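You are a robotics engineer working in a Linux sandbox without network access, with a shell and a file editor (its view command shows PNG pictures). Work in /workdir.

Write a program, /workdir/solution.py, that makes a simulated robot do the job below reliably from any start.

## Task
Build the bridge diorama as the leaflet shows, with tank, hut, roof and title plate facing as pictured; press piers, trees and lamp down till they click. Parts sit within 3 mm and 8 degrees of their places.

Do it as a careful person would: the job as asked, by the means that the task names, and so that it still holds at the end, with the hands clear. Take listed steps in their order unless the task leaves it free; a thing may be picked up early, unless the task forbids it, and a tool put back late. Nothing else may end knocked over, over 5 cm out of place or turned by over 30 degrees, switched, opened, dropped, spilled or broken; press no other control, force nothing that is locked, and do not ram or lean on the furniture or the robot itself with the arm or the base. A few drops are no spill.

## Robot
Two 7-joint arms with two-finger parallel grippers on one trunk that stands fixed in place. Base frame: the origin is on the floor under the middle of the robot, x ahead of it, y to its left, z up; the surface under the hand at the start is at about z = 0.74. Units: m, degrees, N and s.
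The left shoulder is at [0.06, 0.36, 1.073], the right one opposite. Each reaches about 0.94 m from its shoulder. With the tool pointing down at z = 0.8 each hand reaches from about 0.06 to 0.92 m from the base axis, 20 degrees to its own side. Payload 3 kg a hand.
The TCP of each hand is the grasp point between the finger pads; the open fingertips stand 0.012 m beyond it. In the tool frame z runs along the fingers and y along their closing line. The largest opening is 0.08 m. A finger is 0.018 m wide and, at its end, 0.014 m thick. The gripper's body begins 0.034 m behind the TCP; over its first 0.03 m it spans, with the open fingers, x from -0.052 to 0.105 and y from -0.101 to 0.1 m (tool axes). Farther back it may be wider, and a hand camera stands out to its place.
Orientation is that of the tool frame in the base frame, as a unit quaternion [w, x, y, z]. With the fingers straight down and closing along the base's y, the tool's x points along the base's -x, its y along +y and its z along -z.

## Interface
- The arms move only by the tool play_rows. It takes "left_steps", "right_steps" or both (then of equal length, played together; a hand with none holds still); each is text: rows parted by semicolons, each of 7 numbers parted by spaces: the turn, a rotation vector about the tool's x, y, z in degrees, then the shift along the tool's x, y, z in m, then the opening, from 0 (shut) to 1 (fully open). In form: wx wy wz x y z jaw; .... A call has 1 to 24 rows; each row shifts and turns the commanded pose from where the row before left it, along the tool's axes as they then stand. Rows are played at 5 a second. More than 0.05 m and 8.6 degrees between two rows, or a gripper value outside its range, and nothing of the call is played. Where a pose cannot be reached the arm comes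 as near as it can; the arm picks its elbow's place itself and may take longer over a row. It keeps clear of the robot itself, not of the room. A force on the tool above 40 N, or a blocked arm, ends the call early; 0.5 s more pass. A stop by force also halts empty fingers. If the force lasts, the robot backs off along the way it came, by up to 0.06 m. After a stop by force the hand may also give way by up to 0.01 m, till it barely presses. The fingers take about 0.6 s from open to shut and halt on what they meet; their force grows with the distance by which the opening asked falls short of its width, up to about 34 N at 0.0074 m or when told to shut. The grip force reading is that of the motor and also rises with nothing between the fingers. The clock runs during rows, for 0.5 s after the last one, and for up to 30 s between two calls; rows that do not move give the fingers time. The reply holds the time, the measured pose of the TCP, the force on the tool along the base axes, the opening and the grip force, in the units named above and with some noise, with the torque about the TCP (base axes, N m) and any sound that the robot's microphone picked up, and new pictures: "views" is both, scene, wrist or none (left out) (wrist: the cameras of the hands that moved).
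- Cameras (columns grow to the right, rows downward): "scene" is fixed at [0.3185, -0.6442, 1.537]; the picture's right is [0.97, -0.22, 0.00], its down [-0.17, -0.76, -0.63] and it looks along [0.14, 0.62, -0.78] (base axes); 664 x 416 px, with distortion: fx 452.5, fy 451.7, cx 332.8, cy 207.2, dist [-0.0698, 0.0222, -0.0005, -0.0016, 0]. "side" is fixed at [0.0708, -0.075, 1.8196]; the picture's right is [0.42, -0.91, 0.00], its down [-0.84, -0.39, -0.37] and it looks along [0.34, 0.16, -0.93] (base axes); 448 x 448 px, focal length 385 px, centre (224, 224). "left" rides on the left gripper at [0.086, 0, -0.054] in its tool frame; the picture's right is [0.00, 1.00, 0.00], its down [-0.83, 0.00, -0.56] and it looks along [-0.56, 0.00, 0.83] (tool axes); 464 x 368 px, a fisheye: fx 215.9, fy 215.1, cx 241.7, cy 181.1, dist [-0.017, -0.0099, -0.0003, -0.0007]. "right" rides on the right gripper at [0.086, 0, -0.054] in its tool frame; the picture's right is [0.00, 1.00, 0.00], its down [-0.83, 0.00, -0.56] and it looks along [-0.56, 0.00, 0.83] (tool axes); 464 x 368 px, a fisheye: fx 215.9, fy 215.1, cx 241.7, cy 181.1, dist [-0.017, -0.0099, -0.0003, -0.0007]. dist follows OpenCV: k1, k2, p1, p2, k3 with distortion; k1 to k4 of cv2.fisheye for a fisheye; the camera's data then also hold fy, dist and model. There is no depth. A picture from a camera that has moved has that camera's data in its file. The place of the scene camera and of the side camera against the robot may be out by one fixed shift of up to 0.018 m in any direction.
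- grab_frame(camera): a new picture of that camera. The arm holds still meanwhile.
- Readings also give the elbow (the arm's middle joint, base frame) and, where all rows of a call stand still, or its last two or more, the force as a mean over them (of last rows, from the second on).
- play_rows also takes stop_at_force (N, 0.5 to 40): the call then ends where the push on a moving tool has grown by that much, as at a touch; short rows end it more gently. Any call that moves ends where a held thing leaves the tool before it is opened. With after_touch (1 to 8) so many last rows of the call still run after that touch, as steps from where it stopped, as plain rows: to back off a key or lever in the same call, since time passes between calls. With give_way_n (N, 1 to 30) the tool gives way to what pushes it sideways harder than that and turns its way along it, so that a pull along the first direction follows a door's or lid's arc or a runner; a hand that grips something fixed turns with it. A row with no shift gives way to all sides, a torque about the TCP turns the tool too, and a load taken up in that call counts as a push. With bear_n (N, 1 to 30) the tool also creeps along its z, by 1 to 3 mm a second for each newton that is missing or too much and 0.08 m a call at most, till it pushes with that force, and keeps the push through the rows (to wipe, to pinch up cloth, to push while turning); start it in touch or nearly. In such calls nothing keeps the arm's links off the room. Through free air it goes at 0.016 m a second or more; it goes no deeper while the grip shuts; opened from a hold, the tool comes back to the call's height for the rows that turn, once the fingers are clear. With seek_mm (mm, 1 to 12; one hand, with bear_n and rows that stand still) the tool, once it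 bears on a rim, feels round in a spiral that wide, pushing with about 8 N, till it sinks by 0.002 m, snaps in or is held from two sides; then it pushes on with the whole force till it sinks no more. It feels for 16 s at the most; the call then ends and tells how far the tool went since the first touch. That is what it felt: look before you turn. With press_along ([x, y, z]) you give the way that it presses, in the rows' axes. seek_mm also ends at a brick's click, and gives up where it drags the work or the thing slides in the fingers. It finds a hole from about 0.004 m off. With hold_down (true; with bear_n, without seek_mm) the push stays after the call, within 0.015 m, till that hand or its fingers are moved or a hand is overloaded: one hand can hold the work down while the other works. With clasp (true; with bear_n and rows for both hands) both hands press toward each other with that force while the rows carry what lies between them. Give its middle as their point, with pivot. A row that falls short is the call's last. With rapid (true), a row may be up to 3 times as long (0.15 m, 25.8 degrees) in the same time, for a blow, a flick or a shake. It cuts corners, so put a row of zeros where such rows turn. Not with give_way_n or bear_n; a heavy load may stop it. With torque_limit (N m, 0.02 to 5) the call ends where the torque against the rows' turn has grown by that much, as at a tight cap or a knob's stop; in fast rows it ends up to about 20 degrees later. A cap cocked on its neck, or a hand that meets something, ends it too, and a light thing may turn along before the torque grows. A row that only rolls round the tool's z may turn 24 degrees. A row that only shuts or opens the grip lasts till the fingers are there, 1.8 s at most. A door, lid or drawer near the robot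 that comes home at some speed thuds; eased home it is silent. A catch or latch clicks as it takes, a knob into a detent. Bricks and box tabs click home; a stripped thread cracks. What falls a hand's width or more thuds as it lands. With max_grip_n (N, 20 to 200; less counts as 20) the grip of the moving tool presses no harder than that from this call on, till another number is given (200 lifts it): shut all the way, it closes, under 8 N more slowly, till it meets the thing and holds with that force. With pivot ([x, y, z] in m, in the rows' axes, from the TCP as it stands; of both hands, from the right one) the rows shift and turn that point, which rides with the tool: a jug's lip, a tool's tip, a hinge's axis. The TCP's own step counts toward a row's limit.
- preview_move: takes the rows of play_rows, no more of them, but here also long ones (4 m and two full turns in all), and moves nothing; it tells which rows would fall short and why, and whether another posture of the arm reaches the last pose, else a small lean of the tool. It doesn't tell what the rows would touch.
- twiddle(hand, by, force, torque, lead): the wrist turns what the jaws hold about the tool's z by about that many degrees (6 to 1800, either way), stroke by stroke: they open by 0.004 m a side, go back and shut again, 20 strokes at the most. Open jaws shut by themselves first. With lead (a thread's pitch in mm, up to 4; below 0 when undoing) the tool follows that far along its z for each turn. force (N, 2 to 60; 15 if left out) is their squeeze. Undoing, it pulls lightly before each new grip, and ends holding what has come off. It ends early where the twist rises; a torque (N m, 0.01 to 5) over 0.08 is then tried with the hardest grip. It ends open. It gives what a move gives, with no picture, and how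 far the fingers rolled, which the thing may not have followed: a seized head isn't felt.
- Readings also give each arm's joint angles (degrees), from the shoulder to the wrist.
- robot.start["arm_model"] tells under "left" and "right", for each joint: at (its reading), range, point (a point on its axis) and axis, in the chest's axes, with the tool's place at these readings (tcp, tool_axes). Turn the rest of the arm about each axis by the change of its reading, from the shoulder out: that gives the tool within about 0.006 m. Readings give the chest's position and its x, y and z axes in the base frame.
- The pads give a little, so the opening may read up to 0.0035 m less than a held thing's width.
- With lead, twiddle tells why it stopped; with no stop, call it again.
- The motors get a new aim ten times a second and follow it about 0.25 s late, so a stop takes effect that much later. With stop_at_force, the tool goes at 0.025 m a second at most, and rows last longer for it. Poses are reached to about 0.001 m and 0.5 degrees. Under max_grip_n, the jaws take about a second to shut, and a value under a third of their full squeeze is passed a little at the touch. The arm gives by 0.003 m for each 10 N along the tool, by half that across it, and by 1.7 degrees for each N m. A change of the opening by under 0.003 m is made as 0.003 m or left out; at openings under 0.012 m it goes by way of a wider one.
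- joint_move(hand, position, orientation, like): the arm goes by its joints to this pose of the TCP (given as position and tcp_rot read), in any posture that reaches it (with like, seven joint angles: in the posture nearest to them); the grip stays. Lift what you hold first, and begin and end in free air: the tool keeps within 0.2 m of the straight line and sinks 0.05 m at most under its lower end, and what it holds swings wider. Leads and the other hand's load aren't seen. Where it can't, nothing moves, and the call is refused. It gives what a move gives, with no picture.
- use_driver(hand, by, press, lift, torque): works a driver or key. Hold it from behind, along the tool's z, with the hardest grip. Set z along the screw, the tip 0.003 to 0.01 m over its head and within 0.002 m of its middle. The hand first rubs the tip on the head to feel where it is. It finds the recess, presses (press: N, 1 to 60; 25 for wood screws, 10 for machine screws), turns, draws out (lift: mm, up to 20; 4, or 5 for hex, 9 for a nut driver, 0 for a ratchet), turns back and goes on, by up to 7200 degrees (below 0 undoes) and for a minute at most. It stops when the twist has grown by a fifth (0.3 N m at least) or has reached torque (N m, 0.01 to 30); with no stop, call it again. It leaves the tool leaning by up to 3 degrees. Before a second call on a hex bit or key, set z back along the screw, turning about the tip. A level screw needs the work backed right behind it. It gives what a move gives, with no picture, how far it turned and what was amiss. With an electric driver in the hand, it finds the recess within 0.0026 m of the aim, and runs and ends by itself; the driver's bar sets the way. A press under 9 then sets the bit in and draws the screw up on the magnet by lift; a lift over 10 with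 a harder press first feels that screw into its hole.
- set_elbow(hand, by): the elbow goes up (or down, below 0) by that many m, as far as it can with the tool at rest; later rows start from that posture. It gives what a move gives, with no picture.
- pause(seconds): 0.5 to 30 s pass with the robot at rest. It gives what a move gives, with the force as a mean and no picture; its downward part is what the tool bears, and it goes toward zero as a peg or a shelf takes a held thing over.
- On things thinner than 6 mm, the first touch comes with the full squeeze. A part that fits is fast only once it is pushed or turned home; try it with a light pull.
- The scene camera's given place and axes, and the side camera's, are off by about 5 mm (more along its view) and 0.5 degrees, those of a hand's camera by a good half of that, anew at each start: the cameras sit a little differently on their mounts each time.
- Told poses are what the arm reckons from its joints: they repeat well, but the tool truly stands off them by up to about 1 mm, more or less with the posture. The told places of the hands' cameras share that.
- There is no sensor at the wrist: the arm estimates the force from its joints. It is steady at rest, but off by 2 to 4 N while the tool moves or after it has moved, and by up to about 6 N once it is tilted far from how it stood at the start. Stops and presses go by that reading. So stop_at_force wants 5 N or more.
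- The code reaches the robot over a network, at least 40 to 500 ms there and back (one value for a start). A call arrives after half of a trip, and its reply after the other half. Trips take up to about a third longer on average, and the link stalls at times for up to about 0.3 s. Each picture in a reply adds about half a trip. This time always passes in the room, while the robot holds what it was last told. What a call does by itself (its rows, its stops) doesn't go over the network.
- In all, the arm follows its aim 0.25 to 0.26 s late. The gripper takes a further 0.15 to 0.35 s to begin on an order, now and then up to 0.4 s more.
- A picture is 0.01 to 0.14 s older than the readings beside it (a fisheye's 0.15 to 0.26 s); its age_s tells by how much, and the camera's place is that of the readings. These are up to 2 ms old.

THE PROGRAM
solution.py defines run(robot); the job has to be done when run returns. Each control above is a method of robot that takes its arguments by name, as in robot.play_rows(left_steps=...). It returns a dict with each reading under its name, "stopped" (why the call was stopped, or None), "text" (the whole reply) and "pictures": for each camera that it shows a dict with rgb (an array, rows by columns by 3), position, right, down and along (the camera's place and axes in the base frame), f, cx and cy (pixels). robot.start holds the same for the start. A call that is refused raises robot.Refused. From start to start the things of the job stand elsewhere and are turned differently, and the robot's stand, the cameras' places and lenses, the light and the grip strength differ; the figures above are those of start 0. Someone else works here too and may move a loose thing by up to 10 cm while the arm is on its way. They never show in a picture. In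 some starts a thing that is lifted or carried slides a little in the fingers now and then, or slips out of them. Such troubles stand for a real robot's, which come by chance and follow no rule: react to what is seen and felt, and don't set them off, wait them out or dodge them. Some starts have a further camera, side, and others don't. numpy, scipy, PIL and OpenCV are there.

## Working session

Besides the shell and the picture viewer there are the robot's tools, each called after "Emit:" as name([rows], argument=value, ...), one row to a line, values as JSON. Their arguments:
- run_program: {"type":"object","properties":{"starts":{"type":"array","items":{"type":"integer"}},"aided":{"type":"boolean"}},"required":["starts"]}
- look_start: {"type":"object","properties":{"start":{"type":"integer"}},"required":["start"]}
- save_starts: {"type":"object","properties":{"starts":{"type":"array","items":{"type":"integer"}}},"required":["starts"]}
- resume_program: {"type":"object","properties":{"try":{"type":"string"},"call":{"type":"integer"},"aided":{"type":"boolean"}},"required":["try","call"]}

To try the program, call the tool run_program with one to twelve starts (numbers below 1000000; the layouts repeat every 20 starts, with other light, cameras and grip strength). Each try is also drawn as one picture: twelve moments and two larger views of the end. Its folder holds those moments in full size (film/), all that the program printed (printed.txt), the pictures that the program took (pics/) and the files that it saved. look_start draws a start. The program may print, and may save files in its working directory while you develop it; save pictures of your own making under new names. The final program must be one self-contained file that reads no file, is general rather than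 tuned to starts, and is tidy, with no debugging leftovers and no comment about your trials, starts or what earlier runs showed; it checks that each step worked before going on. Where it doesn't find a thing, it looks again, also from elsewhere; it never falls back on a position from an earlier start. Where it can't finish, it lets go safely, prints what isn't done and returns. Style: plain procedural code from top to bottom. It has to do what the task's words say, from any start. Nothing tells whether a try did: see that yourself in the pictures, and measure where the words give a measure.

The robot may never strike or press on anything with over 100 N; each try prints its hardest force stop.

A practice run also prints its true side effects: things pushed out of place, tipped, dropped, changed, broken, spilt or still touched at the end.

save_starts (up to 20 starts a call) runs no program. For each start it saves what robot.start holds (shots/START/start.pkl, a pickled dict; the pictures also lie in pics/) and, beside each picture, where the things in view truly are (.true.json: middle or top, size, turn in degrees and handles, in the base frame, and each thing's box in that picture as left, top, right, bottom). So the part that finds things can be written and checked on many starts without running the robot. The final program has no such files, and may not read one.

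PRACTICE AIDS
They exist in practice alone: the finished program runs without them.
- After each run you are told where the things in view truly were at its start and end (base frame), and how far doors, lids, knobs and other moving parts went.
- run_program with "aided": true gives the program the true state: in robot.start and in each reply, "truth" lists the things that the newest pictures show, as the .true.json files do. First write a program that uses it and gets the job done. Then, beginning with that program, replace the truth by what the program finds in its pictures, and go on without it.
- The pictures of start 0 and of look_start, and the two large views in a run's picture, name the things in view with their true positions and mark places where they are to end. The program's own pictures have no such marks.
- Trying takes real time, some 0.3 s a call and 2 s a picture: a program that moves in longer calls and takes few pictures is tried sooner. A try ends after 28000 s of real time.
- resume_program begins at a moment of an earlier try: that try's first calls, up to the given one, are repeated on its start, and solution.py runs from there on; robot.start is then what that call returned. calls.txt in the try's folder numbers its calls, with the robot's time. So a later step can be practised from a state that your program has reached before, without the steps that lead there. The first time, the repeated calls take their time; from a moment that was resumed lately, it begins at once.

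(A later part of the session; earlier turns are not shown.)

Emit:
run_program(starts=[0,5,8,11,12,13,14,15,16,17,18,19], aided=true)

```text
start 0: the program ran to its end; ended at 800 s after 513 calls; force stops 0; side effects: none; picture: runs/016_start0/film.png
truly, at the start (base frame, m): diorama base middle [0.466, 0.149, 0.765], turned -93.0 degrees; bridge truss middle [0.638, 0.405, 0.757], turned -76.0 degrees; bridge truss middle [0.524, 0.446, 0.757], turned -92.0 degrees; bridge deck middle [0.441, 0.447, 0.745], turned -94.0 degrees; guard hut middle [0.282, 0.052, 0.757], turned -152.0 degrees; hut roof middle [0.645, -0.266, 0.751], turned -112.0 degrees; title plate middle [0.355, -0.346, 0.749], turned -151.0 degrees; forest green model middle [0.354, -0.264, 0.757], turned 169.0 degrees; bridge pier middle [0.346, 0.399, 0.75], turned -168.0 degrees; model tree middle [0.596, -0.17, 0.753], turned 140.0 degrees; bridge pier middle [0.31, 0.524, 0.75], turned 150.0 degrees; model tree middle [0.406, -0.165, 0.753], turned -90.0 degrees; model street lamp middle [0.342, -0.098, 0.748], turned 74.0 degrees; diorama leaflet middle [0.762, 0.089, 0.873], turned -90.0 degrees; blue retail carton middle [0.856, -0.253, 0.815], turned -92.0 degrees; yellow flock jar middle [0.836, 0.47, 0.776], turned -74.0 degrees
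truly, at the end (base frame, m): diorama base middle [0.466, 0.149, 0.765], turned -93.0 degrees; bridge truss middle [0.502, 0.148, 0.791], turned -92.0 degrees; bridge truss middle [0.43, 0.151, 0.791], turned 88.0 degrees; bridge deck middle [0.466, 0.149, 0.78], turned -92.0 degrees; guard hut middle [0.518, 0.027, 0.799], turned -93.0 degrees; hut roof middle [0.518, 0.027, 0.82], turned -93.0 degrees; title plate middle [0.395, 0.152, 0.763], turned -93.0 degrees; forest green model middle [0.466, 0.142, 0.798], turned -93.0 degrees; bridge pier middle [0.468, 0.189, 0.767], turned 87.0 degrees; model tree middle [0.53, 0.269, 0.822], turned 43.0 degrees; bridge pier middle [0.464, 0.109, 0.767], turned -93.0 degrees; model tree middle [0.415, 0.26, 0.822], turned 103.0 degrees; model street lamp middle [0.416, 0.05, 0.816], turned 52.0 degrees
truly, parts that move: green gift box lid flap turns from 90 (shut) to 0 (open) degrees: 0 at the start, 0 to 0 on the way, 0 at the end; green gift box lid turns from 90 (shut) to 0 (open) degrees: 0 at the start, 0 to 0 on the way, 0 at the end; green gift box left lid wing turns from 90 (shut) to 0 (open) degrees: 0 at the start, 0 to 0 on the way, 0 at the end
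Trying again: the pier has slipped out of the fingers.
Trying again: the roof has slipped out of the fingers.
No hand can bring a hut to its place.
Not done: hut

start 5: the program ran to its end; ended at 909 s after 495 calls; force stops 0; side effects: none; picture: runs/016_start5/film.png
truly, at the start (base frame, m): diorama base middle [0.609, 0.101, 0.765], turned -90.0 degrees; bridge truss middle [0.68, 0.36, 0.757], turned -110.0 degrees; bridge truss middle [0.732, 0.421, 0.757], turned -89.0 degrees; bridge deck middle [0.551, 0.422, 0.745], turned -102.0 degrees; guard hut middle [0.914, -0.135, 0.757], turned 94.0 degrees; hut roof middle [0.664, -0.117, 0.751], turned 110.0 degrees; title plate middle [0.457, -0.072, 0.749], turned 120.0 degrees; forest green model middle [0.501, -0.226, 0.757], turned -167.0 degrees; bridge pier middle [0.541, 0.303, 0.75], turned -92.0 degrees; model tree middle [0.49, -0.362, 0.753], turned 48.0 degrees; bridge pier middle [0.447, 0.443, 0.75], turned 129.0 degrees; model tree middle [0.675, -0.208, 0.753], turned -31.0 degrees; model street lamp middle [0.789, -0.189, 0.748], turned 127.0 degrees
truly, at the end (base frame, m): diorama base middle [0.609, 0.101, 0.765], turned -90.0 degrees; bridge truss middle [0.645, 0.101, 0.791], turned 90.0 degrees; bridge truss middle [0.573, 0.101, 0.791], turned -90.0 degrees; bridge deck middle [0.609, 0.101, 0.78], turned -90.0 degrees; guard hut middle [0.666, -0.019, 0.799], turned -90.0 degrees; hut roof middle [0.666, -0.019, 0.82], turned -90.0 degrees; title plate middle [0.537, 0.101, 0.763], turned -90.0 degrees; forest green model middle [0.609, 0.094, 0.798], turned -90.0 degrees; bridge pier middle [0.609, 0.141, 0.767], turned -90.0 degrees; model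 tree middle [0.667, 0.223, 0.822], turned 41.0 degrees; bridge pier middle [0.609, 0.061, 0.767], turned 90.0 degrees; model tree middle [0.553, 0.209, 0.822], turned 41.0 degrees; model street lamp middle [0.563, -0.001, 0.816], turned 128.0 degrees
truly, parts that move: green gift box lid flap turns from 90 (shut) to 0 (open) degrees: 0 at the start, 0 to 0 on the way, 0 at the end; green gift box left lid wing turns from 90 (shut) to 0 (open) degrees: 0 at the start, 0 to 0 on the way, 0 at the end; green gift box lid turns from 90 (shut) to 0 (open) degrees: 0 at the start, 0 to 0 on the way, 0 at the end
No hand can bring a deck to its place.
Not done: deck, plate, hut

start 8: the program ran to its end; ended at 837 s after 457 calls; force stops 0; side effects: none; picture: runs/016_start8/film.png
truly, at the start (base frame, m): diorama base middle [0.529, 0.013, 0.765], turned -107.0 degrees; bridge truss middle [0.6, 0.402, 0.757], turned -82.0 degrees; bridge truss middle [0.721, 0.369, 0.757], turned -62.0 degrees; bridge deck middle [0.491, 0.441, 0.745], turned 87.0 degrees; guard hut middle [0.358, -0.071, 0.757], turned 161.0 degrees; hut roof middle [0.373, -0.215, 0.751], turned 101.0 degrees; title plate middle [0.556, -0.279, 0.749], turned 120.0 degrees; forest green model middle [0.493, -0.461, 0.757], turned 127.0 degrees; bridge pier middle [0.361, 0.29, 0.75], turned -167.0 degrees; model tree middle [0.67, -0.383, 0.753], turned 67.0 degrees; bridge pier middle [0.379, 0.403, 0.75], turned -54.0 degrees; model tree middle [0.464, -0.287, 0.753], turned -121.0 degrees; model street lamp middle [0.636, -0.2, 0.748], turned -8.0 degrees; diorama leaflet middle [0.805, 0.037, 0.873], turned -85.0 degrees; yellow flock jar middle [0.886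, 0.37, 0.776], turned -74.0 degrees; brown flock jar middle [0.898, 0.445, 0.776], turned -88.0 degrees
truly, at the end (base frame, m): diorama base middle [0.53, 0.013, 0.765], turned -107.0 degrees; bridge truss middle [0.496, 0.024, 0.791], turned -107.0 degrees; bridge truss middle [0.564, 0.002, 0.791], turned 73.0 degrees; bridge deck middle [0.53, 0.013, 0.78], turned 73.0 degrees; guard hut middle [0.549, -0.119, 0.799], turned -107.0 degrees; hut roof middle [0.549, -0.119, 0.82], turned 72.0 degrees; title plate middle [0.461, 0.034, 0.763], turned -107.0 degrees; forest green model middle [0.528, 0.005, 0.798], turned -107.0 degrees; bridge pier middle [0.542, 0.051, 0.767], turned 73.0 degrees; model tree middle [0.621, 0.112, 0.822], turned 99.0 degrees; bridge pier middle [0.518, -0.026, 0.767], turned 73.0 degrees; model tree middle [0.508, 0.132, 0.822], turned 79.0 degrees; model street lamp middle [0.455, -0.071, 0.816], turned 118.0 degrees
truly, parts that move: green gift box lid flap turns from 90 (shut) to 0 (open) degrees: 0 at the start, 0 to 0 on the way, 0 at the end; green gift box lid turns from 90 (shut) to 0 (open) degrees: 0 at the start, 0 to 0 on the way, 0 at the end; green gift box right lid wing turns from 90 (shut) to 0 (open) degrees: 0 at the start, 0 to 0 on the way, 0 at the end
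No hand can bring a deck to its place.
Not done: deck

start 11: the program ran to its end; ended at 355 s after 196 calls; force stops 0; side effects: none; picture: runs/016_start11/film.png
truly, at the start (base frame, m): diorama base middle [0.45, 0.227, 0.765], turned 109.0 degrees; bridge truss middle [0.484, 0.539, 0.757], turned -111.0 degrees; bridge truss middle [0.548, 0.517, 0.757], turned -95.0 degrees; bridge deck middle [0.396, 0.51, 0.745], turned -93.0 degrees; guard hut middle [0.255, 0.134, 0.757], turned 17.0 degrees; hut roof middle [0.49, -0.163, 0.751], turned -32.0 degrees; title plate middle [0.261, 0.046, 0.749], turned 26.0 degrees; forest green model middle [0.285, -0.143, 0.757], turned -31.0 degrees; bridge pier middle [0.253, 0.395, 0.75], turned 29.0 degrees; model tree middle [0.58, -0.266, 0.753], turned -90.0 degrees; bridge pier middle [0.322, 0.553, 0.75], turned -162.0 degrees; model tree middle [0.524, -0.258, 0.753], turned -97.0 degrees; model street lamp middle [0.35, -0.272, 0.748], turned -149.0 degrees; diorama leaflet middle [0.719, 0.244, 0.873], turned -88.0 degrees; blue retail carton middle [0.806, -0.203, 0.815], turned -92.0 degrees; yellow flock jar middle [0.786, 0.52, 0.776], turned -74.0 degrees
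truly, at the end (base frame, m): diorama base middle [0.45, 0.227, 0.765], turned 109.0 degrees; bridge truss middle [0.484, 0.539, 0.757], turned -111.0 degrees; bridge truss middle [0.548, 0.517, 0.757], turned -95.0 degrees; bridge deck middle [0.396, 0.51, 0.745], turned -93.0 degrees; guard hut middle [0.255, 0.134, 0.757], turned 17.0 degrees; hut roof middle [0.49, -0.163, 0.751], turned -32.0 degrees; title plate middle [0.261, 0.046, 0.749], turned 26.0 degrees; forest green model middle [0.285, -0.143, 0.757], turned -31.0 degrees; bridge pier middle [0.418, 0.685, 0.753], turned -4.0 degrees; model tree middle [0.58, -0.266, 0.753], turned -90.0 degrees; bridge pier middle [0.362, 0.684, 0.753], turned 0.0 degrees; model tree middle [0.524, -0.258, 0.753], turned -97.0 degrees; model street lamp middle [0.35, -0.272, 0.748], turned -149.0 degrees
truly, parts that move: green gift box lid flap turns from 90 (shut) to 0 (open) degrees: 0 at the start, 0 to 0 on the way, 0 at the end; green gift box lid turns from 90 (shut) to 0 (open) degrees: 0 at the start, 0 to 0 on the way, 0 at the end; green gift box right lid wing turns from 90 (shut) to 0 (open) degrees: 0 at the start, 0 to 0 on the way, 0 at the end
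Trying again: the fingers did not close on the pier.
Not done: pier, pier, deck, tank, truss, truss, plate, hut, roof, lamp, tree, tree

start 12: the program ran to its end; ended at 1009 s after 497 calls; force stops 0; side effects: none; picture: runs/016_start12/film.png
truly, at the start (base frame, m): diorama base middle [0.502, 0.133, 0.765], turned 91.0 degrees; bridge truss middle [0.686, 0.384, 0.757], turned -105.0 degrees; bridge truss middle [0.586, 0.468, 0.757], turned -80.0 degrees; bridge deck middle [0.428, 0.441, 0.745], turned 98.0 degrees; guard hut middle [0.582, -0.23, 0.757], turned 126.0 degrees; hut roof middle [0.4, -0.325, 0.751], turned 103.0 degrees; title plate middle [0.39, -0.246, 0.749], turned -160.0 degrees; forest green model middle [0.788, -0.304, 0.757], turned -116.0 degrees; bridge pier middle [0.351, 0.162, 0.75], turned 16.0 degrees; model tree middle [0.656, -0.374, 0.753], turned -58.0 degrees; bridge pier middle [0.346, 0.276, 0.75], turned -25.0 degrees; model tree middle [0.537, -0.113, 0.753], turned -44.0 degrees; model street lamp middle [0.581, -0.354, 0.748], turned 119.0 degrees; diorama leaflet middle [0.798, 0.034, 0.873], turned -104.0 degrees; yellow flock jar middle [0.886, 0.42, 0.776], turned -74.0 degrees; blue retail carton middle [0.906, -0.303, 0.815], turned -92.0 degrees
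truly, at the end (base frame, m): diorama base middle [0.502, 0.133, 0.765], turned 92.0 degrees; bridge truss middle [0.466, 0.132, 0.791], turned -88.0 degrees; bridge truss middle [0.538, 0.134, 0.791], turned 91.0 degrees; bridge deck middle [0.503, 0.134, 0.78], turned 92.0 degrees; guard hut middle [0.442, 0.252, 0.799], turned 92.0 degrees; hut roof middle [0.443, 0.252, 0.82], turned -88.0 degrees; title plate middle [0.574, 0.135, 0.763], turned 91.0 degrees; forest green model middle [0.503, 0.14, 0.798], turned 91.0 degrees; bridge pier middle [0.503, 0.093, 0.767], turned 92.0 degrees; model tree middle [0.447, 0.01, 0.822], turned 11.0 degrees; bridge pier middle [0.501, 0.173, 0.767], turned 92.0 degrees; model tree middle [0.561, 0.027, 0.822], turned -135.0 degrees; model street lamp middle [0.545, 0.237, 0.816], turned 70.0 degrees
truly, parts that move: green gift box lid flap turns from 90 (shut) to 0 (open) degrees: 0 at the start, 0 to 0 on the way, 0 at the end; green gift box lid turns from 90 (shut) to 0 (open) degrees: 0 at the start, 0 to 0 on the way, 0 at the end; green gift box right lid wing turns from 90 (shut) to 0 (open) degrees: 0 at the start, 0 to 0 on the way, 0 at the end; green gift box left lid wing turns from 90 (shut) to 0 (open) degrees: 0 at the start, 0 to 0 on the way, 0 at the end
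The diorama is built.

start 13: the program ran to its end; ended at 795 s after 490 calls; force stops 0; side effects: none; picture: runs/016_start13/film.png
truly, at the start (base frame, m): diorama base middle [0.448, 0.222, 0.765], turned -107.0 degrees; bridge truss middle [0.48, 0.522, 0.757], turned -93.0 degrees; bridge truss middle [0.526, 0.503, 0.757], turned -104.0 degrees; bridge deck middle [0.407, 0.523, 0.745], turned -94.0 degrees; guard hut middle [0.238, 0.186, 0.757], turned -180.0 degrees; hut roof middle [0.36, -0.072, 0.751], turned -41.0 degrees; title plate middle [0.393, -0.168, 0.749], turned 167.0 degrees; forest green model middle [0.446, -0.313, 0.757], turned 145.0 degrees; bridge pier middle [0.257, 0.348, 0.75], turned -43.0 degrees; model tree middle [0.242, -0.117, 0.753], turned -116.0 degrees; bridge pier middle [0.305, 0.465, 0.75], turned -23.0 degrees; model tree middle [0.657, -0.12, 0.753], turned -159.0 degrees; model street lamp middle [0.488, -0.048, 0.748], turned -100.0 degrees; blue retail carton middle [0.806, -0.203, 0.815], turned -92.0 degrees; blue retail carton middle [0.806, -0.2, 0.765], turned -88.0 degrees; diorama leaflet middle [0.72, 0.247, 0.873], turned -89.0 degrees
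truly, at the end (base frame, m): diorama base middle [0.448, 0.222, 0.765], turned -107.0 degrees; bridge truss middle [0.414, 0.232, 0.791], turned 73.0 degrees; bridge truss middle [0.483, 0.212, 0.791], turned 73.0 degrees; bridge deck middle [0.449, 0.222, 0.78], turned -107.0 degrees; guard hut middle [0.469, 0.091, 0.799], turned -107.0 degrees; hut roof middle [0.469, 0.09, 0.82], turned 74.0 degrees; title plate middle [0.379, 0.242, 0.763], turned -107.0 degrees; forest green model middle [0.446, 0.215, 0.798], turned -107.0 degrees; bridge pier middle [0.46, 0.26, 0.767], turned 74.0 degrees; model tree middle [0.425, 0.342, 0.822], turned -3.0 degrees; bridge pier middle [0.437, 0.184, 0.767], turned -107.0 degrees; model tree middle [0.539, 0.323, 0.822], turned 105.0 degrees; model street lamp middle [0.375, 0.137, 0.816], turned -13.0 degrees
truly, parts that move: green gift box lid flap turns from 90 (shut) to 0 (open) degrees: 0 at the start, 0 to 0 on the way, 0 at the end; green gift box lid turns from 90 (shut) to 0 (open) degrees: 0 at the start, 0 to 0 on the way, 0 at the end; green gift box right lid wing turns from 90 (shut) to 0 (open) degrees: 0 at the start, 0 to 0 on the way, 0 at the end
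Trying again: the pier has slipped out of the fingers.
The diorama is built.

start 14: the program ran to its end; ended at 1416 s after 891 calls; force stops 0; side effects: none; picture: runs/016_start14/film.png
truly, at the start (base frame, m): diorama base middle [0.486, 0.006, 0.765], turned -89.0 degrees; bridge truss middle [0.53, 0.339, 0.757], turned -102.0 degrees; bridge truss middle [0.606, 0.328, 0.757], turned -80.0 degrees; bridge deck middle [0.445, 0.322, 0.745], turned -77.0 degrees; guard hut middle [0.321, 0.023, 0.757], turned -179.0 degrees; hut roof middle [0.484, -0.234, 0.751], turned 125.0 degrees; title plate middle [0.329, -0.196, 0.749], turned 120.0 degrees; forest green model middle [0.363, -0.468, 0.757], turned -22.0 degrees; bridge pier middle [0.343, 0.421, 0.75], turned 144.0 degrees; model tree middle [0.632, -0.425, 0.753], turned -91.0 degrees; bridge pier middle [0.323, 0.207, 0.75], turned -80.0 degrees; model tree middle [0.32, -0.299, 0.753], turned 4.0 degrees; model street lamp middle [0.489, -0.319, 0.748], turned 121.0 degrees; diorama leaflet middle [0.781, 0.046, 0.873], turned -80.0 degrees; yellow flock jar middle [0.836, 0.32, 0.776], turned -74.0 degrees; brown flock jar middle [0.848, 0.395, 0.776], turned -88.0 degrees
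truly, at the end (base frame, m): diorama base middle [0.486, 0.006, 0.765], turned -89.0 degrees; bridge truss middle [0.451, 0.005, 0.791], turned 91.0 degrees; bridge truss middle [0.523, 0.007, 0.791], turned 91.0 degrees; bridge deck middle [0.487, 0.006, 0.78], turned -89.0 degrees; guard hut middle [0.547, -0.113, 0.799], turned -89.0 degrees; hut roof middle [0.547, -0.113, 0.82], turned 91.0 degrees; title plate middle [0.414, 0.004, 0.763], turned -89.0 degrees; forest green model middle [0.487, -0.003, 0.798], turned -88.0 degrees; bridge pier middle [0.487, -0.034, 0.767], turned 91.0 degrees; model tree middle [0.541, 0.129, 0.822], turned 163.0 degrees; bridge pier middle [0.485, 0.046, 0.767], turned 91.0 degrees; model tree middle [0.428, 0.112, 0.822], turned 171.0 degrees; model street lamp middle [0.443, -0.097, 0.816], turned -119.0 degrees
truly, parts that move: green gift box lid flap turns from 90 (shut) to 0 (open) degrees: 0 at the start, 0 to 0 on the way, 0 at the end; green gift box left lid wing turns from 90 (shut) to 0 (open) degrees: 0 at the start, 0 to 0 on the way, 0 at the end; green gift box lid turns from 90 (shut) to 0 (open) degrees: 0 at the start, 0 to 0 on the way, 0 at the end
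Trying again: the plate does not go into its place.
Trying again: the plate has slipped out of the fingers.
Trying again: the plate has slipped out of the fingers.
Trying again: the plate does not go into its place.
The diorama is built.

start 15: the program ran to its end; ended at 1625 s after 1351 calls; force stops 1, the hardest at 40 N; side effects: none; picture: runs/016_start15/film.png
truly, at the start (base frame, m): diorama base middle [0.466, 0.08, 0.765], turned -97.0 degrees; bridge truss middle [0.644, 0.365, 0.757], turned -82.0 degrees; bridge truss middle [0.731, 0.393, 0.757], turned -96.0 degrees; bridge deck middle [0.553, 0.374, 0.745], turned -71.0 degrees; guard hut middle [0.834, -0.387, 0.757], turned 179.0 degrees; hut roof middle [0.634, -0.037, 0.751], turned -170.0 degrees; title plate middle [0.524, -0.133, 0.749], turned 13.0 degrees; forest green model middle [0.486, -0.281, 0.757], turned -113.0 degrees; bridge pier middle [0.433, 0.379, 0.75], turned 83.0 degrees; model tree middle [0.664, -0.254, 0.753], turned 54.0 degrees; bridge pier middle [0.661, 0.229, 0.75], turned 94.0 degrees; model tree middle [0.625, -0.122, 0.753], turned 91.0 degrees; model street lamp middle [0.756, -0.372, 0.748], turned -86.0 degrees; diorama leaflet middle [0.868, 0.022, 0.873], turned -101.0 degrees
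truly, at the end (base frame, m): diorama base middle [0.466, 0.08, 0.765], turned -97.0 degrees; bridge truss middle [0.502, 0.076, 0.791], turned -97.0 degrees; bridge truss middle [0.43, 0.085, 0.791], turned 82.0 degrees; bridge deck middle [0.466, 0.08, 0.78], turned -97.0 degrees; guard hut middle [0.834, -0.387, 0.757], turned 179.0 degrees; hut roof middle [0.634, -0.037, 0.751], turned -170.0 degrees; title plate middle [0.466, -0.2, 0.749], turned 90.0 degrees; forest green model middle [0.464, 0.073, 0.798], turned -97.0 degrees; bridge pier middle [0.461, 0.04, 0.767], turned 83.0 degrees; model tree middle [0.664, -0.254, 0.753], turned 54.0 degrees; bridge pier middle [0.471, 0.12, 0.767], turned -97.0 degrees; model tree middle [0.625, -0.122, 0.753], turned 91.0 degrees; model street lamp middle [0.756, -0.372, 0.748], turned -86.0 degrees
truly, parts that move: green gift box lid flap turns from 90 (shut) to 0 (open) degrees: 0 at the start, 0 to 0 on the way, 0 at the end
Trying again: the plate does not go into its place.
Trying again: the plate does not go into its place.
Trying again: the plate does not go into its place.
Trying again: the plate does not go into its place.
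Trying again: the plate does not go into its place.
Trying again: the plate does not go into its place.
Trying again: the plate does not go into its place.
Trying again: the plate does not go into its place.
Not done: plate, hut, roof, lamp, tree, tree

start 16: the program ran to its end; ended at 843 s after 509 calls; force stops 0; side effects: none; picture: runs/016_start16/film.png
truly, at the start (base frame, m): diorama base middle [0.411, 0.1, 0.765], turned -90.0 degrees; bridge truss middle [0.583, 0.314, 0.757], turned -84.0 degrees; bridge truss middle [0.508, 0.445, 0.757], turned -110.0 degrees; bridge deck middle [0.384, 0.406, 0.745], turned 100.0 degrees; guard hut middle [0.573, -0.407, 0.757], turned -47.0 degrees; hut roof middle [0.504, -0.261, 0.751], turned -114.0 degrees; title plate middle [0.235, -0.261, 0.749], turned 114.0 degrees; forest green model middle [0.252, 0.05, 0.757], turned 81.0 degrees; bridge pier middle [0.258, 0.267, 0.75], turned 64.0 degrees; model tree middle [0.552, 0.051, 0.753], turned -128.0 degrees; bridge pier middle [0.277, 0.397, 0.75], turned -130.0 degrees; model tree middle [0.395, -0.312, 0.753], turned 146.0 degrees; model street lamp middle [0.47, -0.191, 0.748], turned -31.0 degrees; diorama leaflet middle [0.724, 0.098, 0.873], turned -90.0 degrees; blue retail carton middle [0.806, -0.303, 0.815], turned -92.0 degrees; blue retail carton middle [0.806, -0.3, 0.765], turned -88.0 degrees
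truly, at the end (base frame, m): diorama base middle [0.41, 0.1, 0.765], turned -90.0 degrees; bridge truss middle [0.446, 0.101, 0.791], turned 90.0 degrees; bridge truss middle [0.374, 0.1, 0.791], turned 90.0 degrees; bridge deck middle [0.41, 0.101, 0.78], turned 90.0 degrees; guard hut middle [0.468, -0.02, 0.799], turned -90.0 degrees; hut roof middle [0.468, -0.02, 0.82], turned -90.0 degrees; title plate middle [0.338, 0.1, 0.763], turned -90.0 degrees; forest green model middle [0.411, 0.092, 0.798], turned -90.0 degrees; bridge pier middle [0.41, 0.14, 0.767], turned -90.0 degrees; model tree middle [0.354, 0.208, 0.822], turned 45.0 degrees; bridge pier middle [0.41, 0.06, 0.767], turned 90.0 degrees; model tree middle [0.468, 0.222, 0.822], turned 15.0 degrees; model street lamp middle [0.365, -0.002, 0.816], turned -33.0 degrees
truly, parts that move: green gift box lid flap turns from 90 (shut) to 0 (open) degrees: 0 at the start, 0 to 0 on the way, 0 at the end
Trying again: the lamp has slipped out of the fingers.
No hand can bring a deck to its place.
Not done: deck

start 17: the program ran to its end; ended at 1290 s after 905 calls; force stops 0; side effects: none; picture: runs/016_start17/film.png
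truly, at the start (base frame, m): diorama base middle [0.446, 0.19, 0.765], turned -85.0 degrees; bridge truss middle [0.546, 0.532, 0.757], turned -96.0 degrees; bridge truss middle [0.613, 0.451, 0.757], turned -89.0 degrees; bridge deck middle [0.471, 0.509, 0.745], turned 76.0 degrees; guard hut middle [0.396, -0.071, 0.757], turned -101.0 degrees; hut roof middle [0.29, -0.033, 0.751], turned -28.0 degrees; title plate middle [0.476, -0.276, 0.749], turned -109.0 degrees; forest green model middle [0.673, -0.213, 0.757], turned 2.0 degrees; bridge pier middle [0.357, 0.482, 0.75], turned -31.0 degrees; model tree middle [0.627, 0.034, 0.753], turned -79.0 degrees; bridge pier middle [0.286, 0.273, 0.75], turned -19.0 degrees; model tree middle [0.503, -0.118, 0.753], turned 140.0 degrees; model street lamp middle [0.291, 0.128, 0.748], turned -158.0 degrees; diorama leaflet middle [0.783, 0.22, 0.873], turned -85.0 degrees; blue retail carton middle [0.856, -0.203, 0.815], turned -92.0 degrees
truly, at the end (base frame, m): diorama base middle [0.445, 0.19, 0.765], turned -85.0 degrees; bridge truss middle [0.41, 0.187, 0.791], turned 95.0 degrees; bridge truss middle [0.481, 0.194, 0.791], turned 95.0 degrees; bridge deck middle [0.446, 0.191, 0.78], turned -85.0 degrees; guard hut middle [0.396, -0.071, 0.757], turned -101.0 degrees; hut roof middle [0.29, -0.033, 0.751], turned -28.0 degrees; title plate middle [0.409, -0.201, 0.745], turned 90.0 degrees; forest green model middle [0.447, 0.182, 0.798], turned -85.0 degrees; bridge pier middle [0.449, 0.15, 0.767], turned -85.0 degrees; model tree middle [0.627, 0.034, 0.753], turned -79.0 degrees; bridge pier middle [0.442, 0.23, 0.767], turned -85.0 degrees; model tree middle [0.503, -0.118, 0.753], turned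 140.0 degrees; model street lamp middle [0.291, 0.128, 0.748], turned -158.0 degrees
truly, parts that move: green gift box lid flap turns from 90 (shut) to 0 (open) degrees: 0 at the start, 0 to 0 on the way, 0 at the end; green gift box lid turns from 90 (shut) to 0 (open) degrees: 0 at the start, 0 to 0 on the way, 0 at the end; green gift box left lid wing turns from 90 (shut) to 0 (open) degrees: 0 at the start, 0 to 0 on the way, 0 at the end; green gift box right lid wing turns from 90 (shut) to 0 (open) degrees: 0 at the start, 0 to 0 on the way, 0 at the end
Trying again: the pier has slipped out of the fingers.
Trying again: the pier has slipped out of the fingers.
Trying again: the plate has slipped out of the fingers.
Trying again: the fingers did not close on the plate.
Trying again: the plate does not go into its place.
Trying again: the plate does not go into its place.
Trying again: the plate does not go into its place.
Trying again: the plate does not go into its place.
Not done: plate, hut, roof, lamp, tree, tree

start 18: the program ran to its end; ended at 2030 s after 1574 calls; force stops 0; side effects: none; picture: runs/016_start18/film.png
truly, at the start (base frame, m): diorama base middle [0.563, 0.103, 0.765], turned -86.0 degrees; bridge truss middle [0.584, 0.382, 0.757], turned -97.0 degrees; bridge truss middle [0.629, 0.409, 0.757], turned -91.0 degrees; bridge deck middle [0.401, 0.461, 0.745], turned -154.0 degrees; guard hut middle [0.474, -0.134, 0.757], turned -11.0 degrees; hut roof middle [0.406, 0.022, 0.751], turned -70.0 degrees; title plate middle [0.324, -0.312, 0.749], turned 92.0 degrees; forest green model middle [0.431, -0.235, 0.757], turned 180.0 degrees; bridge pier middle [0.38, 0.308, 0.75], turned -114.0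 degrees; model tree middle [0.393, -0.146, 0.753], turned -95.0 degrees; bridge pier middle [0.37, 0.144, 0.75], turned -46.0 degrees; model tree middle [0.525, -0.335, 0.753], turned -95.0 degrees; model street lamp middle [0.606, -0.175, 0.748], turned -67.0 degrees; diorama leaflet middle [0.795, 0.143, 0.873], turned -91.0 degrees
truly, at the end (base frame, m): diorama base middle [0.563, 0.102, 0.765], turned -87.0 degrees; bridge truss middle [0.599, 0.105, 0.791], turned 94.0 degrees; bridge truss middle [0.527, 0.1, 0.791], turned 93.0 degrees; bridge deck middle [0.563, 0.102, 0.78], turned -87.0 degrees; guard hut middle [0.628, -0.014, 0.799], turned -86.0 degrees; hut roof middle [0.627, -0.015, 0.82], turned 94.0 degrees; title plate middle [0.491, 0.098, 0.763], turned -86.0 degrees; forest green model middle [0.564, 0.095, 0.798], turned -86.0 degrees; bridge pier middle [0.566, 0.062, 0.767], turned -87.0 degrees; model tree middle [0.501, 0.207, 0.822], turned 126.0 degrees; bridge pier middle [0.561, 0.142, 0.767], turned -87.0 degrees; model tree middle [0.614, 0.228, 0.822], turned 99.0 degrees; model street lamp middle [0.523, -0.002, 0.816], turned 100.0 degrees
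truly, parts that move: green gift box lid flap turns from 90 (shut) to 0 (open) degrees: 0 at the start, 0 to 0 on the way, 0 at the end
Trying again: the tank does not go into its place.
Trying again: the tank does not go into its place.
Trying again: the tank does not go into its place.
Trying again: the tank does not sit right.
Trying again: the plate does not go into its place.
Trying again: the plate does not go into its place.
Trying again: the plate has slipped out of the fingers.
Trying again: the plate does not go into its place.
The diorama is built.

start 19: the program ran to its end; ended at 866 s after 539 calls; force stops 0; side effects: none; picture: runs/016_start19/film.png
truly, at the start (base frame, m): diorama base middle [0.645, 0.088, 0.765], turned -91.0 degrees; bridge truss middle [0.69, 0.395, 0.757], turned -94.0 degrees; bridge truss middle [0.743, 0.412, 0.757], turned -100.0 degrees; bridge deck middle [0.556, 0.341, 0.745], turned 165.0 degrees; guard hut middle [0.505, 0.048, 0.757], turned 22.0 degrees; hut roof middle [0.863, -0.35, 0.751], turned 178.0 degrees; title plate middle [0.447, 0.129, 0.749], turned 53.0 degrees; forest green model middle [0.507, -0.368, 0.757], turned -146.0 degrees; bridge pier middle [0.553, 0.511, 0.75], turned -145.0 degrees; model tree middle [0.447, -0.086, 0.753], turned -116.0 degrees; bridge pier middle [0.462, 0.224, 0.75], turned -136.0 degrees; model tree middle [0.683, -0.151, 0.753], turned -132.0 degrees; model street lamp middle [0.649, -0.393, 0.748], turned 29.0 degrees; diorama leaflet middle [0.89, 0.051, 0.873], turned -98.0 degrees
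truly, at the end (base frame, m): diorama base middle [0.645, 0.087, 0.765], turned -91.0 degrees; bridge truss middle [0.681, 0.087, 0.791], turned 89.0 degrees; bridge truss middle [0.609, 0.088, 0.791], turned -90.0 degrees; bridge deck middle [0.645, 0.088, 0.78], turned 90.0 degrees; guard hut middle [0.701, -0.034, 0.799], turned -90.0 degrees; hut roof middle [0.701, -0.033, 0.82], turned -90.0 degrees; title plate middle [0.573, 0.088, 0.763], turned -91.0 degrees; forest green model middle [0.645, 0.079, 0.798], turned -91.0 degrees; bridge pier middle [0.644, 0.047, 0.767], turned -91.0 degrees; model tree middle [0.59, 0.196, 0.822], turned 127.0 degrees; bridge pier middle [0.645, 0.127, 0.767], turned 90.0 degrees; model tree middle [0.704, 0.209, 0.822], turned 173.0 degrees; model street lamp middle [0.598, -0.014, 0.816], turned -53.0 degrees
truly, parts that move: green gift box lid flap turns from 90 (shut) to 0 (open) degrees: 0 at the start, 0 to 0 on the way, 0 at the end; green gift box left lid wing turns from 90 (shut) to 0 (open) degrees: 0 at the start, 0 to 0 on the way, 0 at the end; green gift box lid turns from 90 (shut) to 0 (open) degrees: 0 at the start, 0 to 0 on the way, 0 at the end; green gift box right lid wing turns from 90 (shut) to 0 (open) degrees: 0 at the start, 0 to 0 on the way, 0 at the end
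The diorama is built.
```

```bash
cd /workdir && for s in 15 17 18 14; do echo "=== $s"; grep -n "plate" runs/016_start$s/log.txt | grep -E "PLAN|TAP" | cut -c1-190 | head -14; done; grep -A8 "PLAN plate" runs/016_start15/log.txt | head -40 | cut -c1-200
```

```text
=== 15
76:[237 369s p44] PLAN plate cpu 0.7: insert r 0.2 w76 tilt15 at [ 523.4 -133.1] gcost 0.3 > r 1.7 w76 tilt15 at [394.   88.7]
84:[255 398s p47]     TAP plate height 6.6 F [ 0.4  0.7 -0.8] TRUE off base-axes [-3.5  2.1  6.6] tap-axes [2.0 3.5] yaw 0.0 tilt 0
87:[260 403s p48]     TAP plate height 6.4 F [ 0.7  1.4 -0.9] TRUE off base-axes [-2.4  1.2  5.6] tap-axes [1.2 2.4] yaw 0.0 tilt 1
90:[265 408s p49]     TAP plate height 6.7 F [1.8 0.9 0.6] TRUE off base-axes [-3.6  3.   6.6] tap-axes [3.0 3.7] yaw 0.0 tilt 0
93:[270 413s p50]     TAP plate height 6.6 F [ 1.2  1.2 -0.4] TRUE off base-axes [-2.5  2.2  6.6] tap-axes [2.2 2.5] yaw 0.0 tilt 0
96:[275 418s p51]     TAP plate height 6.5 F [1.3 0.  0.1] TRUE off base-axes [-3.6  3.   6.6] tap-axes [3.0 3.7] yaw 0.0 tilt 0
99:[280 423s p52]     TAP plate height 6.5 F [ 1.6  0.4 -1.1] TRUE off base-axes [-1.5  2.3  5.6] tap-axes [2.3 1.5] yaw 0.0 tilt 0
102:[285 428s p53]     TAP plate height 6.5 F [ 1.6  0.2 -0.5] TRUE off base-axes [-3.4  1.1  5.6] tap-axes [1.0 3.4] yaw 0.0 tilt 0
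105:[290 433s p54]     TAP plate height 6.7 F [ 1.1  0.9 -1.1] TRUE off base-axes [-1.8  4.3  5.6] tap-axes [4.3 1.8] yaw 0.0 tilt 0
108:[295 438s p55]     TAP plate height 6.7 F [ 0.3  0.3 -0.6] TRUE off base-axes [-2.6  3.2  6.6] tap-axes [3.2 2.6] yaw 0.0 tilt 0
111:[300 443s p56]     TAP plate height 6.0 F [0.1 0.7 0. ] TRUE off base-axes [-2.4  1.2  5.6] tap-axes [1.2 2.4] yaw 0.0 tilt 0
114:[305 448s p57]     TAP plate height 6.8 F [ 0.8  1.2 -0.6] TRUE off base-axes [-1.8  4.3  6.6] tap-axes [4.3 1.8] yaw 0.0 tilt 0
117:[310 453s p58]     TAP plate height 5.5 F [0.  0.3 0.5] TRUE off base-axes [-1.4  1.3  5.6] tap-axes [1.3 1.4] yaw 0.0 tilt 0
120:[315 458s p59]     TAP plate height 6.4 F [-0.1  0.1 -0.3] TRUE off base-axes [-3.4  1.1  5.6] tap-axes [1.0 3.4] yaw 0.0 tilt 1
=== 17
90:[291 495s p55] PLAN plate cpu 0.6: insert r 0.0 w76 tilt0 at [ 476.3 -275.3] gcost 0.0 > r 3.3 w76 tilt0 at [372.8 183. ]
97:[315 528s p60] PLAN plate cpu 4.7: pass r 0.0 w65.69459512570444 tilt0 at [ 462.3 -271.8] gcost 1.9 > 
100:[324 552s p61] PLAN plate cpu 3.8: pass r 0.0 w65.69459512586018 tilt0 at [ 462.  -272.3] gcost 1.9 > 
104:[328 558s p62] PLAN plate cpu 0.5: insert r 0.1 w76 tilt15 at [ 430.5 -296.3] gcost 0.3 > r 1.7 w76 tilt15 at [372.8 183. ]
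108:[332 562s p63] PLAN plate cpu 0.5: insert r 0.3 w76 tilt0 at [ 428.5 -296.2] gcost 0.0 > r 3.3 w76 tilt0 at [372.8 183. ]
112:[336 566s p64] PLAN plate cpu 0.5: insert r 0.1 w76 tilt15 at [ 429.2 -296.8] gcost 0.3 > r 1.7 w76 tilt15 at [372.8 183. ]
116:[340 570s p65] PLAN plate cpu 0.5: insert r 0.3 w76 tilt0 at [ 428.6 -296.4] gcost 0.0 > r 3.3 w76 tilt0 at [372.8 183. ]
120:[344 574s p66] PLAN plate cpu 0.5: insert r 0.1 w76 tilt15 at [ 429.2 -296.9] gcost 0.3 > r 1.7 w76 tilt15 at [372.8 183. ]
124:[348 578s p67] PLAN plate cpu 0.5: insert r 0.4 w76 tilt0 at [ 428.2 -296.3] gcost 0.0 > r 3.3 w76 tilt0 at [372.8 183. ]
131:[365 603s p70]     TAP plate height 3.5 F [0.4 0.2 0.9] TRUE off base-axes [ 2.5 -2.5  1.6] tap-axes [2.5 2.5] yaw 0.0 tilt 111
134:[370 609s p71]     TAP plate height 3.5 F [-0.4 -0.1  1.1] TRUE off base-axes [ 2.7 -0.5  1.6] tap-axes [0.5 2.7] yaw 0.0 tilt 111
137:[375 615s p72]     TAP plate height 3.4 F [-0.8 -1.9  0.1] TRUE off base-axes [ 1.5 -2.4  1.6] tap-axes [2.4 1.5] yaw 0.0 tilt 111
140:[380 621s p73]     TAP plate height 4.1 F [-1.2  0.2  1.6] TRUE off base-axes [ 0.6 -1.3  1.6] tap-axes [1.3 0.6] yaw 0.0 tilt 111
143:[385 627s p74]     TAP plate height 3.6 F [-0.9  0.7  1.9] TRUE off base-axes [ 1.6 -1.4  1.6] tap-axes [1.4 1.6] yaw 0.0 tilt 111
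=== 18
436:[859 1090s p166] PLAN plate cpu 0.5: insert l 0.5 w76 tilt15 at [ 323.4 -312.2] gcost 0.3 > l 1.8 w76 tilt15 at [490.6  97.9]
444:[876 1117s p169]     TAP plate height 6.3 F [0.9 1.9 1.7] TRUE off base-axes [2.4 2.8 6.6] tap-axes [2.7 -2.4] yaw 1.0 tilt 0
447:[881 1122s p170]     TAP plate height 6.0 F [ 0.9  1.3 -0.3] TRUE off base-axes [2.3 1.8 5.6] tap-axes [1.7 -2.4] yaw 1.0 tilt 0
450:[886 1127s p171]     TAP plate height 6.4 F [ 1.8  3.1 -0.3] TRUE off base-axes [3.4 3.7 6.6] tap-axes [3.7 -3.5] yaw 1.0 tilt 0
453:[891 1132s p172]     TAP plate height 6.3 F [ 0.8  2.5 -0.3] TRUE off base-axes [3.4 3.7 5.6] tap-axes [3.7 -3.5] yaw 1.0 tilt 0
456:[896 1137s p173]     TAP plate height 6.1 F [-0.4 -0.5  1.8] TRUE off base-axes [1.4 2.8 5.6] tap-axes [2.8 -1.4] yaw 1.0 tilt 0
459:[901 1142s p174]     TAP plate height 6.2 F [-0.2  2.1  0.4] TRUE off base-axes [3.3 1.7 5.6] tap-axes [1.7 -3.4] yaw 1.0 tilt 0
462:[906 1148s p175]     TAP plate height 5.3 F [0.  2.2 1.8] TRUE off base-axes [1.3 1.8 5.6] tap-axes [1.8 -1.4] yaw 1.0 tilt 0
465:[911 1153s p176]     TAP plate height 6.3 F [ 0.3  1.3 -1.1] TRUE off base-axes [3.4 3.7 6.6] tap-axes [3.7 -3.5] yaw 1.0 tilt 0
468:[916 1158s p177]     TAP plate height 6.2 F [ 1.1  3.7 -0.2] TRUE off base-axes [1.4 2.8 5.6] tap-axes [2.8 -1.4] yaw 1.0 tilt 0
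471:[921 1164s p178]     TAP plate height 6.3 F [-0.1  0.1 -0.4] TRUE off base-axes [3.3 0.7 5.6] tap-axes [0.7 -3.3] yaw 1.0 tilt 0
474:[926 1169s p179]     TAP plate height 6.2 F [-1.9  0.5  0.3] TRUE off base-axes [2.5 4.8 5.6] tap-axes [4.7 -2.6] yaw 1.0 tilt 0
477:[931 1174s p180]     TAP plate height 6.1 F [2.4 1.7 0.5] TRUE off base-axes [ 3.2 -0.3  5.6] tap-axes [-0.4 -3.2] yaw 1.0 tilt 0
480:[936 1180s p181]     TAP plate height 5.9 F [ 0.6  1.4 -0.2] TRUE off base-axes [2.3 1.8 5.6] tap-axes [1.7 -2.4] yaw 1.0 tilt 0
=== 14
81:[253 442s p47] PLAN plate cpu 0.6: insert l 0.4 w76 tilt0 at [ 327.8 -194.6] gcost 0.0 > l 3.2 w76 tilt0 at [414.    3.9]
89:[270 473s p50]     TAP plate height 6.3 F [0.7 3.4 0. ] TRUE off base-axes [ 2.7 -0.1  4.5] tap-axes [0.0 2.7] yaw 0.0 tilt 0
92:[275 479s p51]     TAP plate height 6.4 F [ 1.7  1.  -0.6] TRUE off base-axes [1.8 1.  4.5] tap-axes [-1.0 1.8] yaw 0.0 tilt 0
95:[280 485s p52]     TAP plate height 5.1 F [ 2.5  0.3 -0.8] TRUE off base-axes [ 2.7 -1.1  5.5] tap-axes [1.0 2.7] yaw 0.0 tilt 0
98:[285 491s p53]     TAP plate height 5.4 F [ 1.6  1.8 -1. ] TRUE off base-axes [ 1.7 -0.   4.5] tap-axes [0.0 1.7] yaw 0.0 tilt 0
101:[290 497s p54]     TAP plate height 6.9 F [ 0.9  0.8 -0.8] TRUE off base-axes [ 3.7 -0.1  5.5] tap-axes [0.1 3.7] yaw 0.0 tilt 1
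104:[295 503s p55]     TAP plate height 4.8 F [ 0.5  1.3 -0.5] TRUE off base-axes [1.8 1.  4.5] tap-axes [-1.0 1.8] yaw 0.0 tilt 0
107:[300 509s p56]     TAP plate height 7.5 F [0.7 1.2 0.5] TRUE off base-axes [ 3.7 -0.1  5.5] tap-axes [0.1 3.7] yaw 0.0 tilt 1
110:[305 515s p57]     TAP plate height 4.2 F [ 1.1  1.2 -0.6] TRUE off base-axes [ 1.7 -0.   4.5] tap-axes [0.0 1.7] yaw 0.0 tilt 1
113:[310 521s p58]     TAP plate height 5.7 F [0.6 0.  0.4] TRUE off base-axes [ 3.7 -1.1  5.5] tap-axes [1.1 3.7] yaw 0.0 tilt 1
116:[315 527s p59]     TAP plate height 7.5 F [0.  0.7 1.4] TRUE off base-axes [2.8 1.9 5.5] tap-axes [-1.9 2.8] yaw 0.0 tilt 0
119:[320 533s p60]     TAP plate height 5.3 F [ 1.   1.3 -0.1] TRUE off base-axes [ 3.7 -1.1  5.5] tap-axes [1.1 3.7] yaw 0.0 tilt 1
122:[325 539s p61]     TAP plate height 5.7 F [0.7 2.8 0.4] TRUE off base-axes [2.8 1.9 5.5] tap-axes [-1.9 2.8] yaw 1.0 tilt 0
125:[330 545s p62]     TAP plate height 5.2 F [ 1.   1.1 -0.1] TRUE off base-axes [4.8 1.9 5.5] tap-axes [-1.9 4.8] yaw 0.0 tilt 1
[237 369s p44] PLAN plate cpu 0.7: insert r 0.2 w76 tilt15 at [ 523.4 -133.1] gcost 0.3 > r 1.7 w76 tilt15 at [394.   88.7]
[242 377s p45]   spot plate True cpu 0.3 est-true [-0.4  0.3  0.3] yaw -0.7 tilt 0.0/0
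[242 377s p45]   facing True est-true [-0.4  0.3  0.3] yaw -0.7 tilt 0.0/0
[246 384s p45]   pick True gap 75.0
[250 391s p46]   load gap 75.0 slid [ 0.4  0.6 -0. ] est-true [ 1.   0.2 -0.3] yaw -1.1 tilt 0.6/0
[250 391s p46]     base est-true [ 1.5 -0.1  0.5] yaw -0.7 tilt 0.0/0
[253 395s p47]   load gap 75.0 slid [0.2 0.4 0.8] est-true [0.4 0.7 0.8] yaw -0.2 tilt 0.5/1
[253 395s p47]     base est-true [3.5 0.9 0.5] yaw -0.7 tilt 0.0/0
[255 398s p47]     TAP plate height 6.6 F [ 0.4  0.7 -0.8] TRUE off base-axes [-3.5  2.1  6.6] tap-axes [2.0 3.5] yaw 0.0 tilt 0
--
[368 510s p69] PLAN plate cpu 3.1: lay r 0.0 held gcost 0.3 > r 0.1 w76 tilt15 at [ 464.8 -200. ]
[372 522s p70]   load gap 75.0 slid [-0.2 -0.6  0.4] est-true [-0.8 -0.9  0.5] yaw -0.5 tilt 0.2/0
[377 528s p70] PLAN plate cpu 0.6: insert r 0.1 w76 tilt15 at [ 464.8 -200. ] gcost 0.3 > r 1.7 w76 tilt15 at [398.5  91.2]
[381 531s p71]   spot plate True cpu 0.3 est-true [-0.3 -0.4  0.3] yaw -0.8 tilt 0.0/0
[385 538s p71]   pick True gap 75.0
[389 546s p72]   load gap 75.0 slid [ 0.3  0.5 -0.3] est-true [ 0.9 -0.2  0.3] yaw -0.8 tilt 0.2/0
[389 546s p72]     base est-true [ 1.7 -0.2  0.5] yaw -0.7 tilt 0.0/0
[392 550s p73]   load gap 75.0 slid [0.2 0.4 0.7] est-true [0.3 0.6 0.4] yaw -0.5 tilt 0.0/0
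[392 550s p73]     base est-true [3.7 1.4 0.5] yaw -0.7 tilt 0.0/0
[394 554s p73]     TAP plate height 6.8 F [1.  1.5 1.2] TRUE off base-axes [-3.6  3.   6.6] tap-axes [3.0 3.7] yaw 0.0 tilt 0
[397 555s p74]   load gap 75.0 slid [0.1 0.4 0.8] est-true [0.6 0.1 0.9] yaw -0.0 tilt 0.2/0
--
[507 666s p95] PLAN plate cpu 2.8: lay r 0.0 held gcost 0.3 > r 0.1 w76 tilt15 at [ 464.8 -200. ]
[511 677s p96]   load gap 75.0 slid [ 0.1 -0.6  0.4] est-true [-0.8 -0.5  0.3] yaw -0.3 tilt 0.1/0
[516 684s p96] PLAN plate cpu 0.6: insert r 0.1 w76 tilt15 at [ 464.8 -200. ] gcost 0.3 > r 1.7 w76 tilt15 at [398.3  90.7]
[520 687s p97]   spot plate True cpu 0.3 est-true [-0.4 -0.1  0.3] yaw -0.5 tilt 0.0/0
[524 694s p97]   pick True gap 75.0
[528 703s p98]   load gap 75.0 slid [ 0.3  0.6 -0.1] est-true [ 0.8  0.1 -0.4] yaw -1.1 tilt 0.3/0
[528 703s p98]     base est-true [1.8 0.1 0.5] yaw -0.6 tilt 0.0/0
[531 706s p99]   load gap 75.0 slid [0.2 0.4 0.8] est-true [1.3 0.4 0.3] yaw -0.2 tilt 0.0/0
[531 706s p99]     base est-true [3.7 1.2 0.5] yaw -0.6 tilt 0.0/0
[533 710s p99]     TAP plate height 6.6 F [-0.6 -0.3 -0.4] TRUE off base-axes [-2.6  3.2  6.6] tap-axes [3.1 2.7] yaw 0.0 tilt 0
[536 712s p100]   load gap 75.0 slid [0.3 0.5 0.8] est-true [1.  0.6 0.3] yaw -0.7 tilt 0.5/1
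--
[646 823s p121] PLAN plate cpu 3.2: lay r 0.0 held gcost 0.3 > r 0.1 w76 tilt15 at [ 464.8 -200. ]
[650 835s p122]   load gap 75.0 slid [ 0.2 -0.4  0.3] est-true [-0.1 -0.9  0.4] yaw 0.0 tilt 0.3/0
[655 841s p122] PLAN plate cpu 0.6: insert r 0.1 w76 tilt15 at [ 464.8 -200. ] gcost 0.3 > r 1.7 w76 tilt15 at [398.4  91.1]
[659 844s p123]   spot plate True cpu 0.3 est-true [-0.2 -0.8  0.3] yaw -0.2 tilt 0.0/0
[663 851s p123]   pick True gap 75.0
[667 859s p124]   load gap 75.0 slid [0.2 0.2 0.4] est-true [-0.3  0.4 -0.1] yaw -0.4 tilt 0.4/0
```

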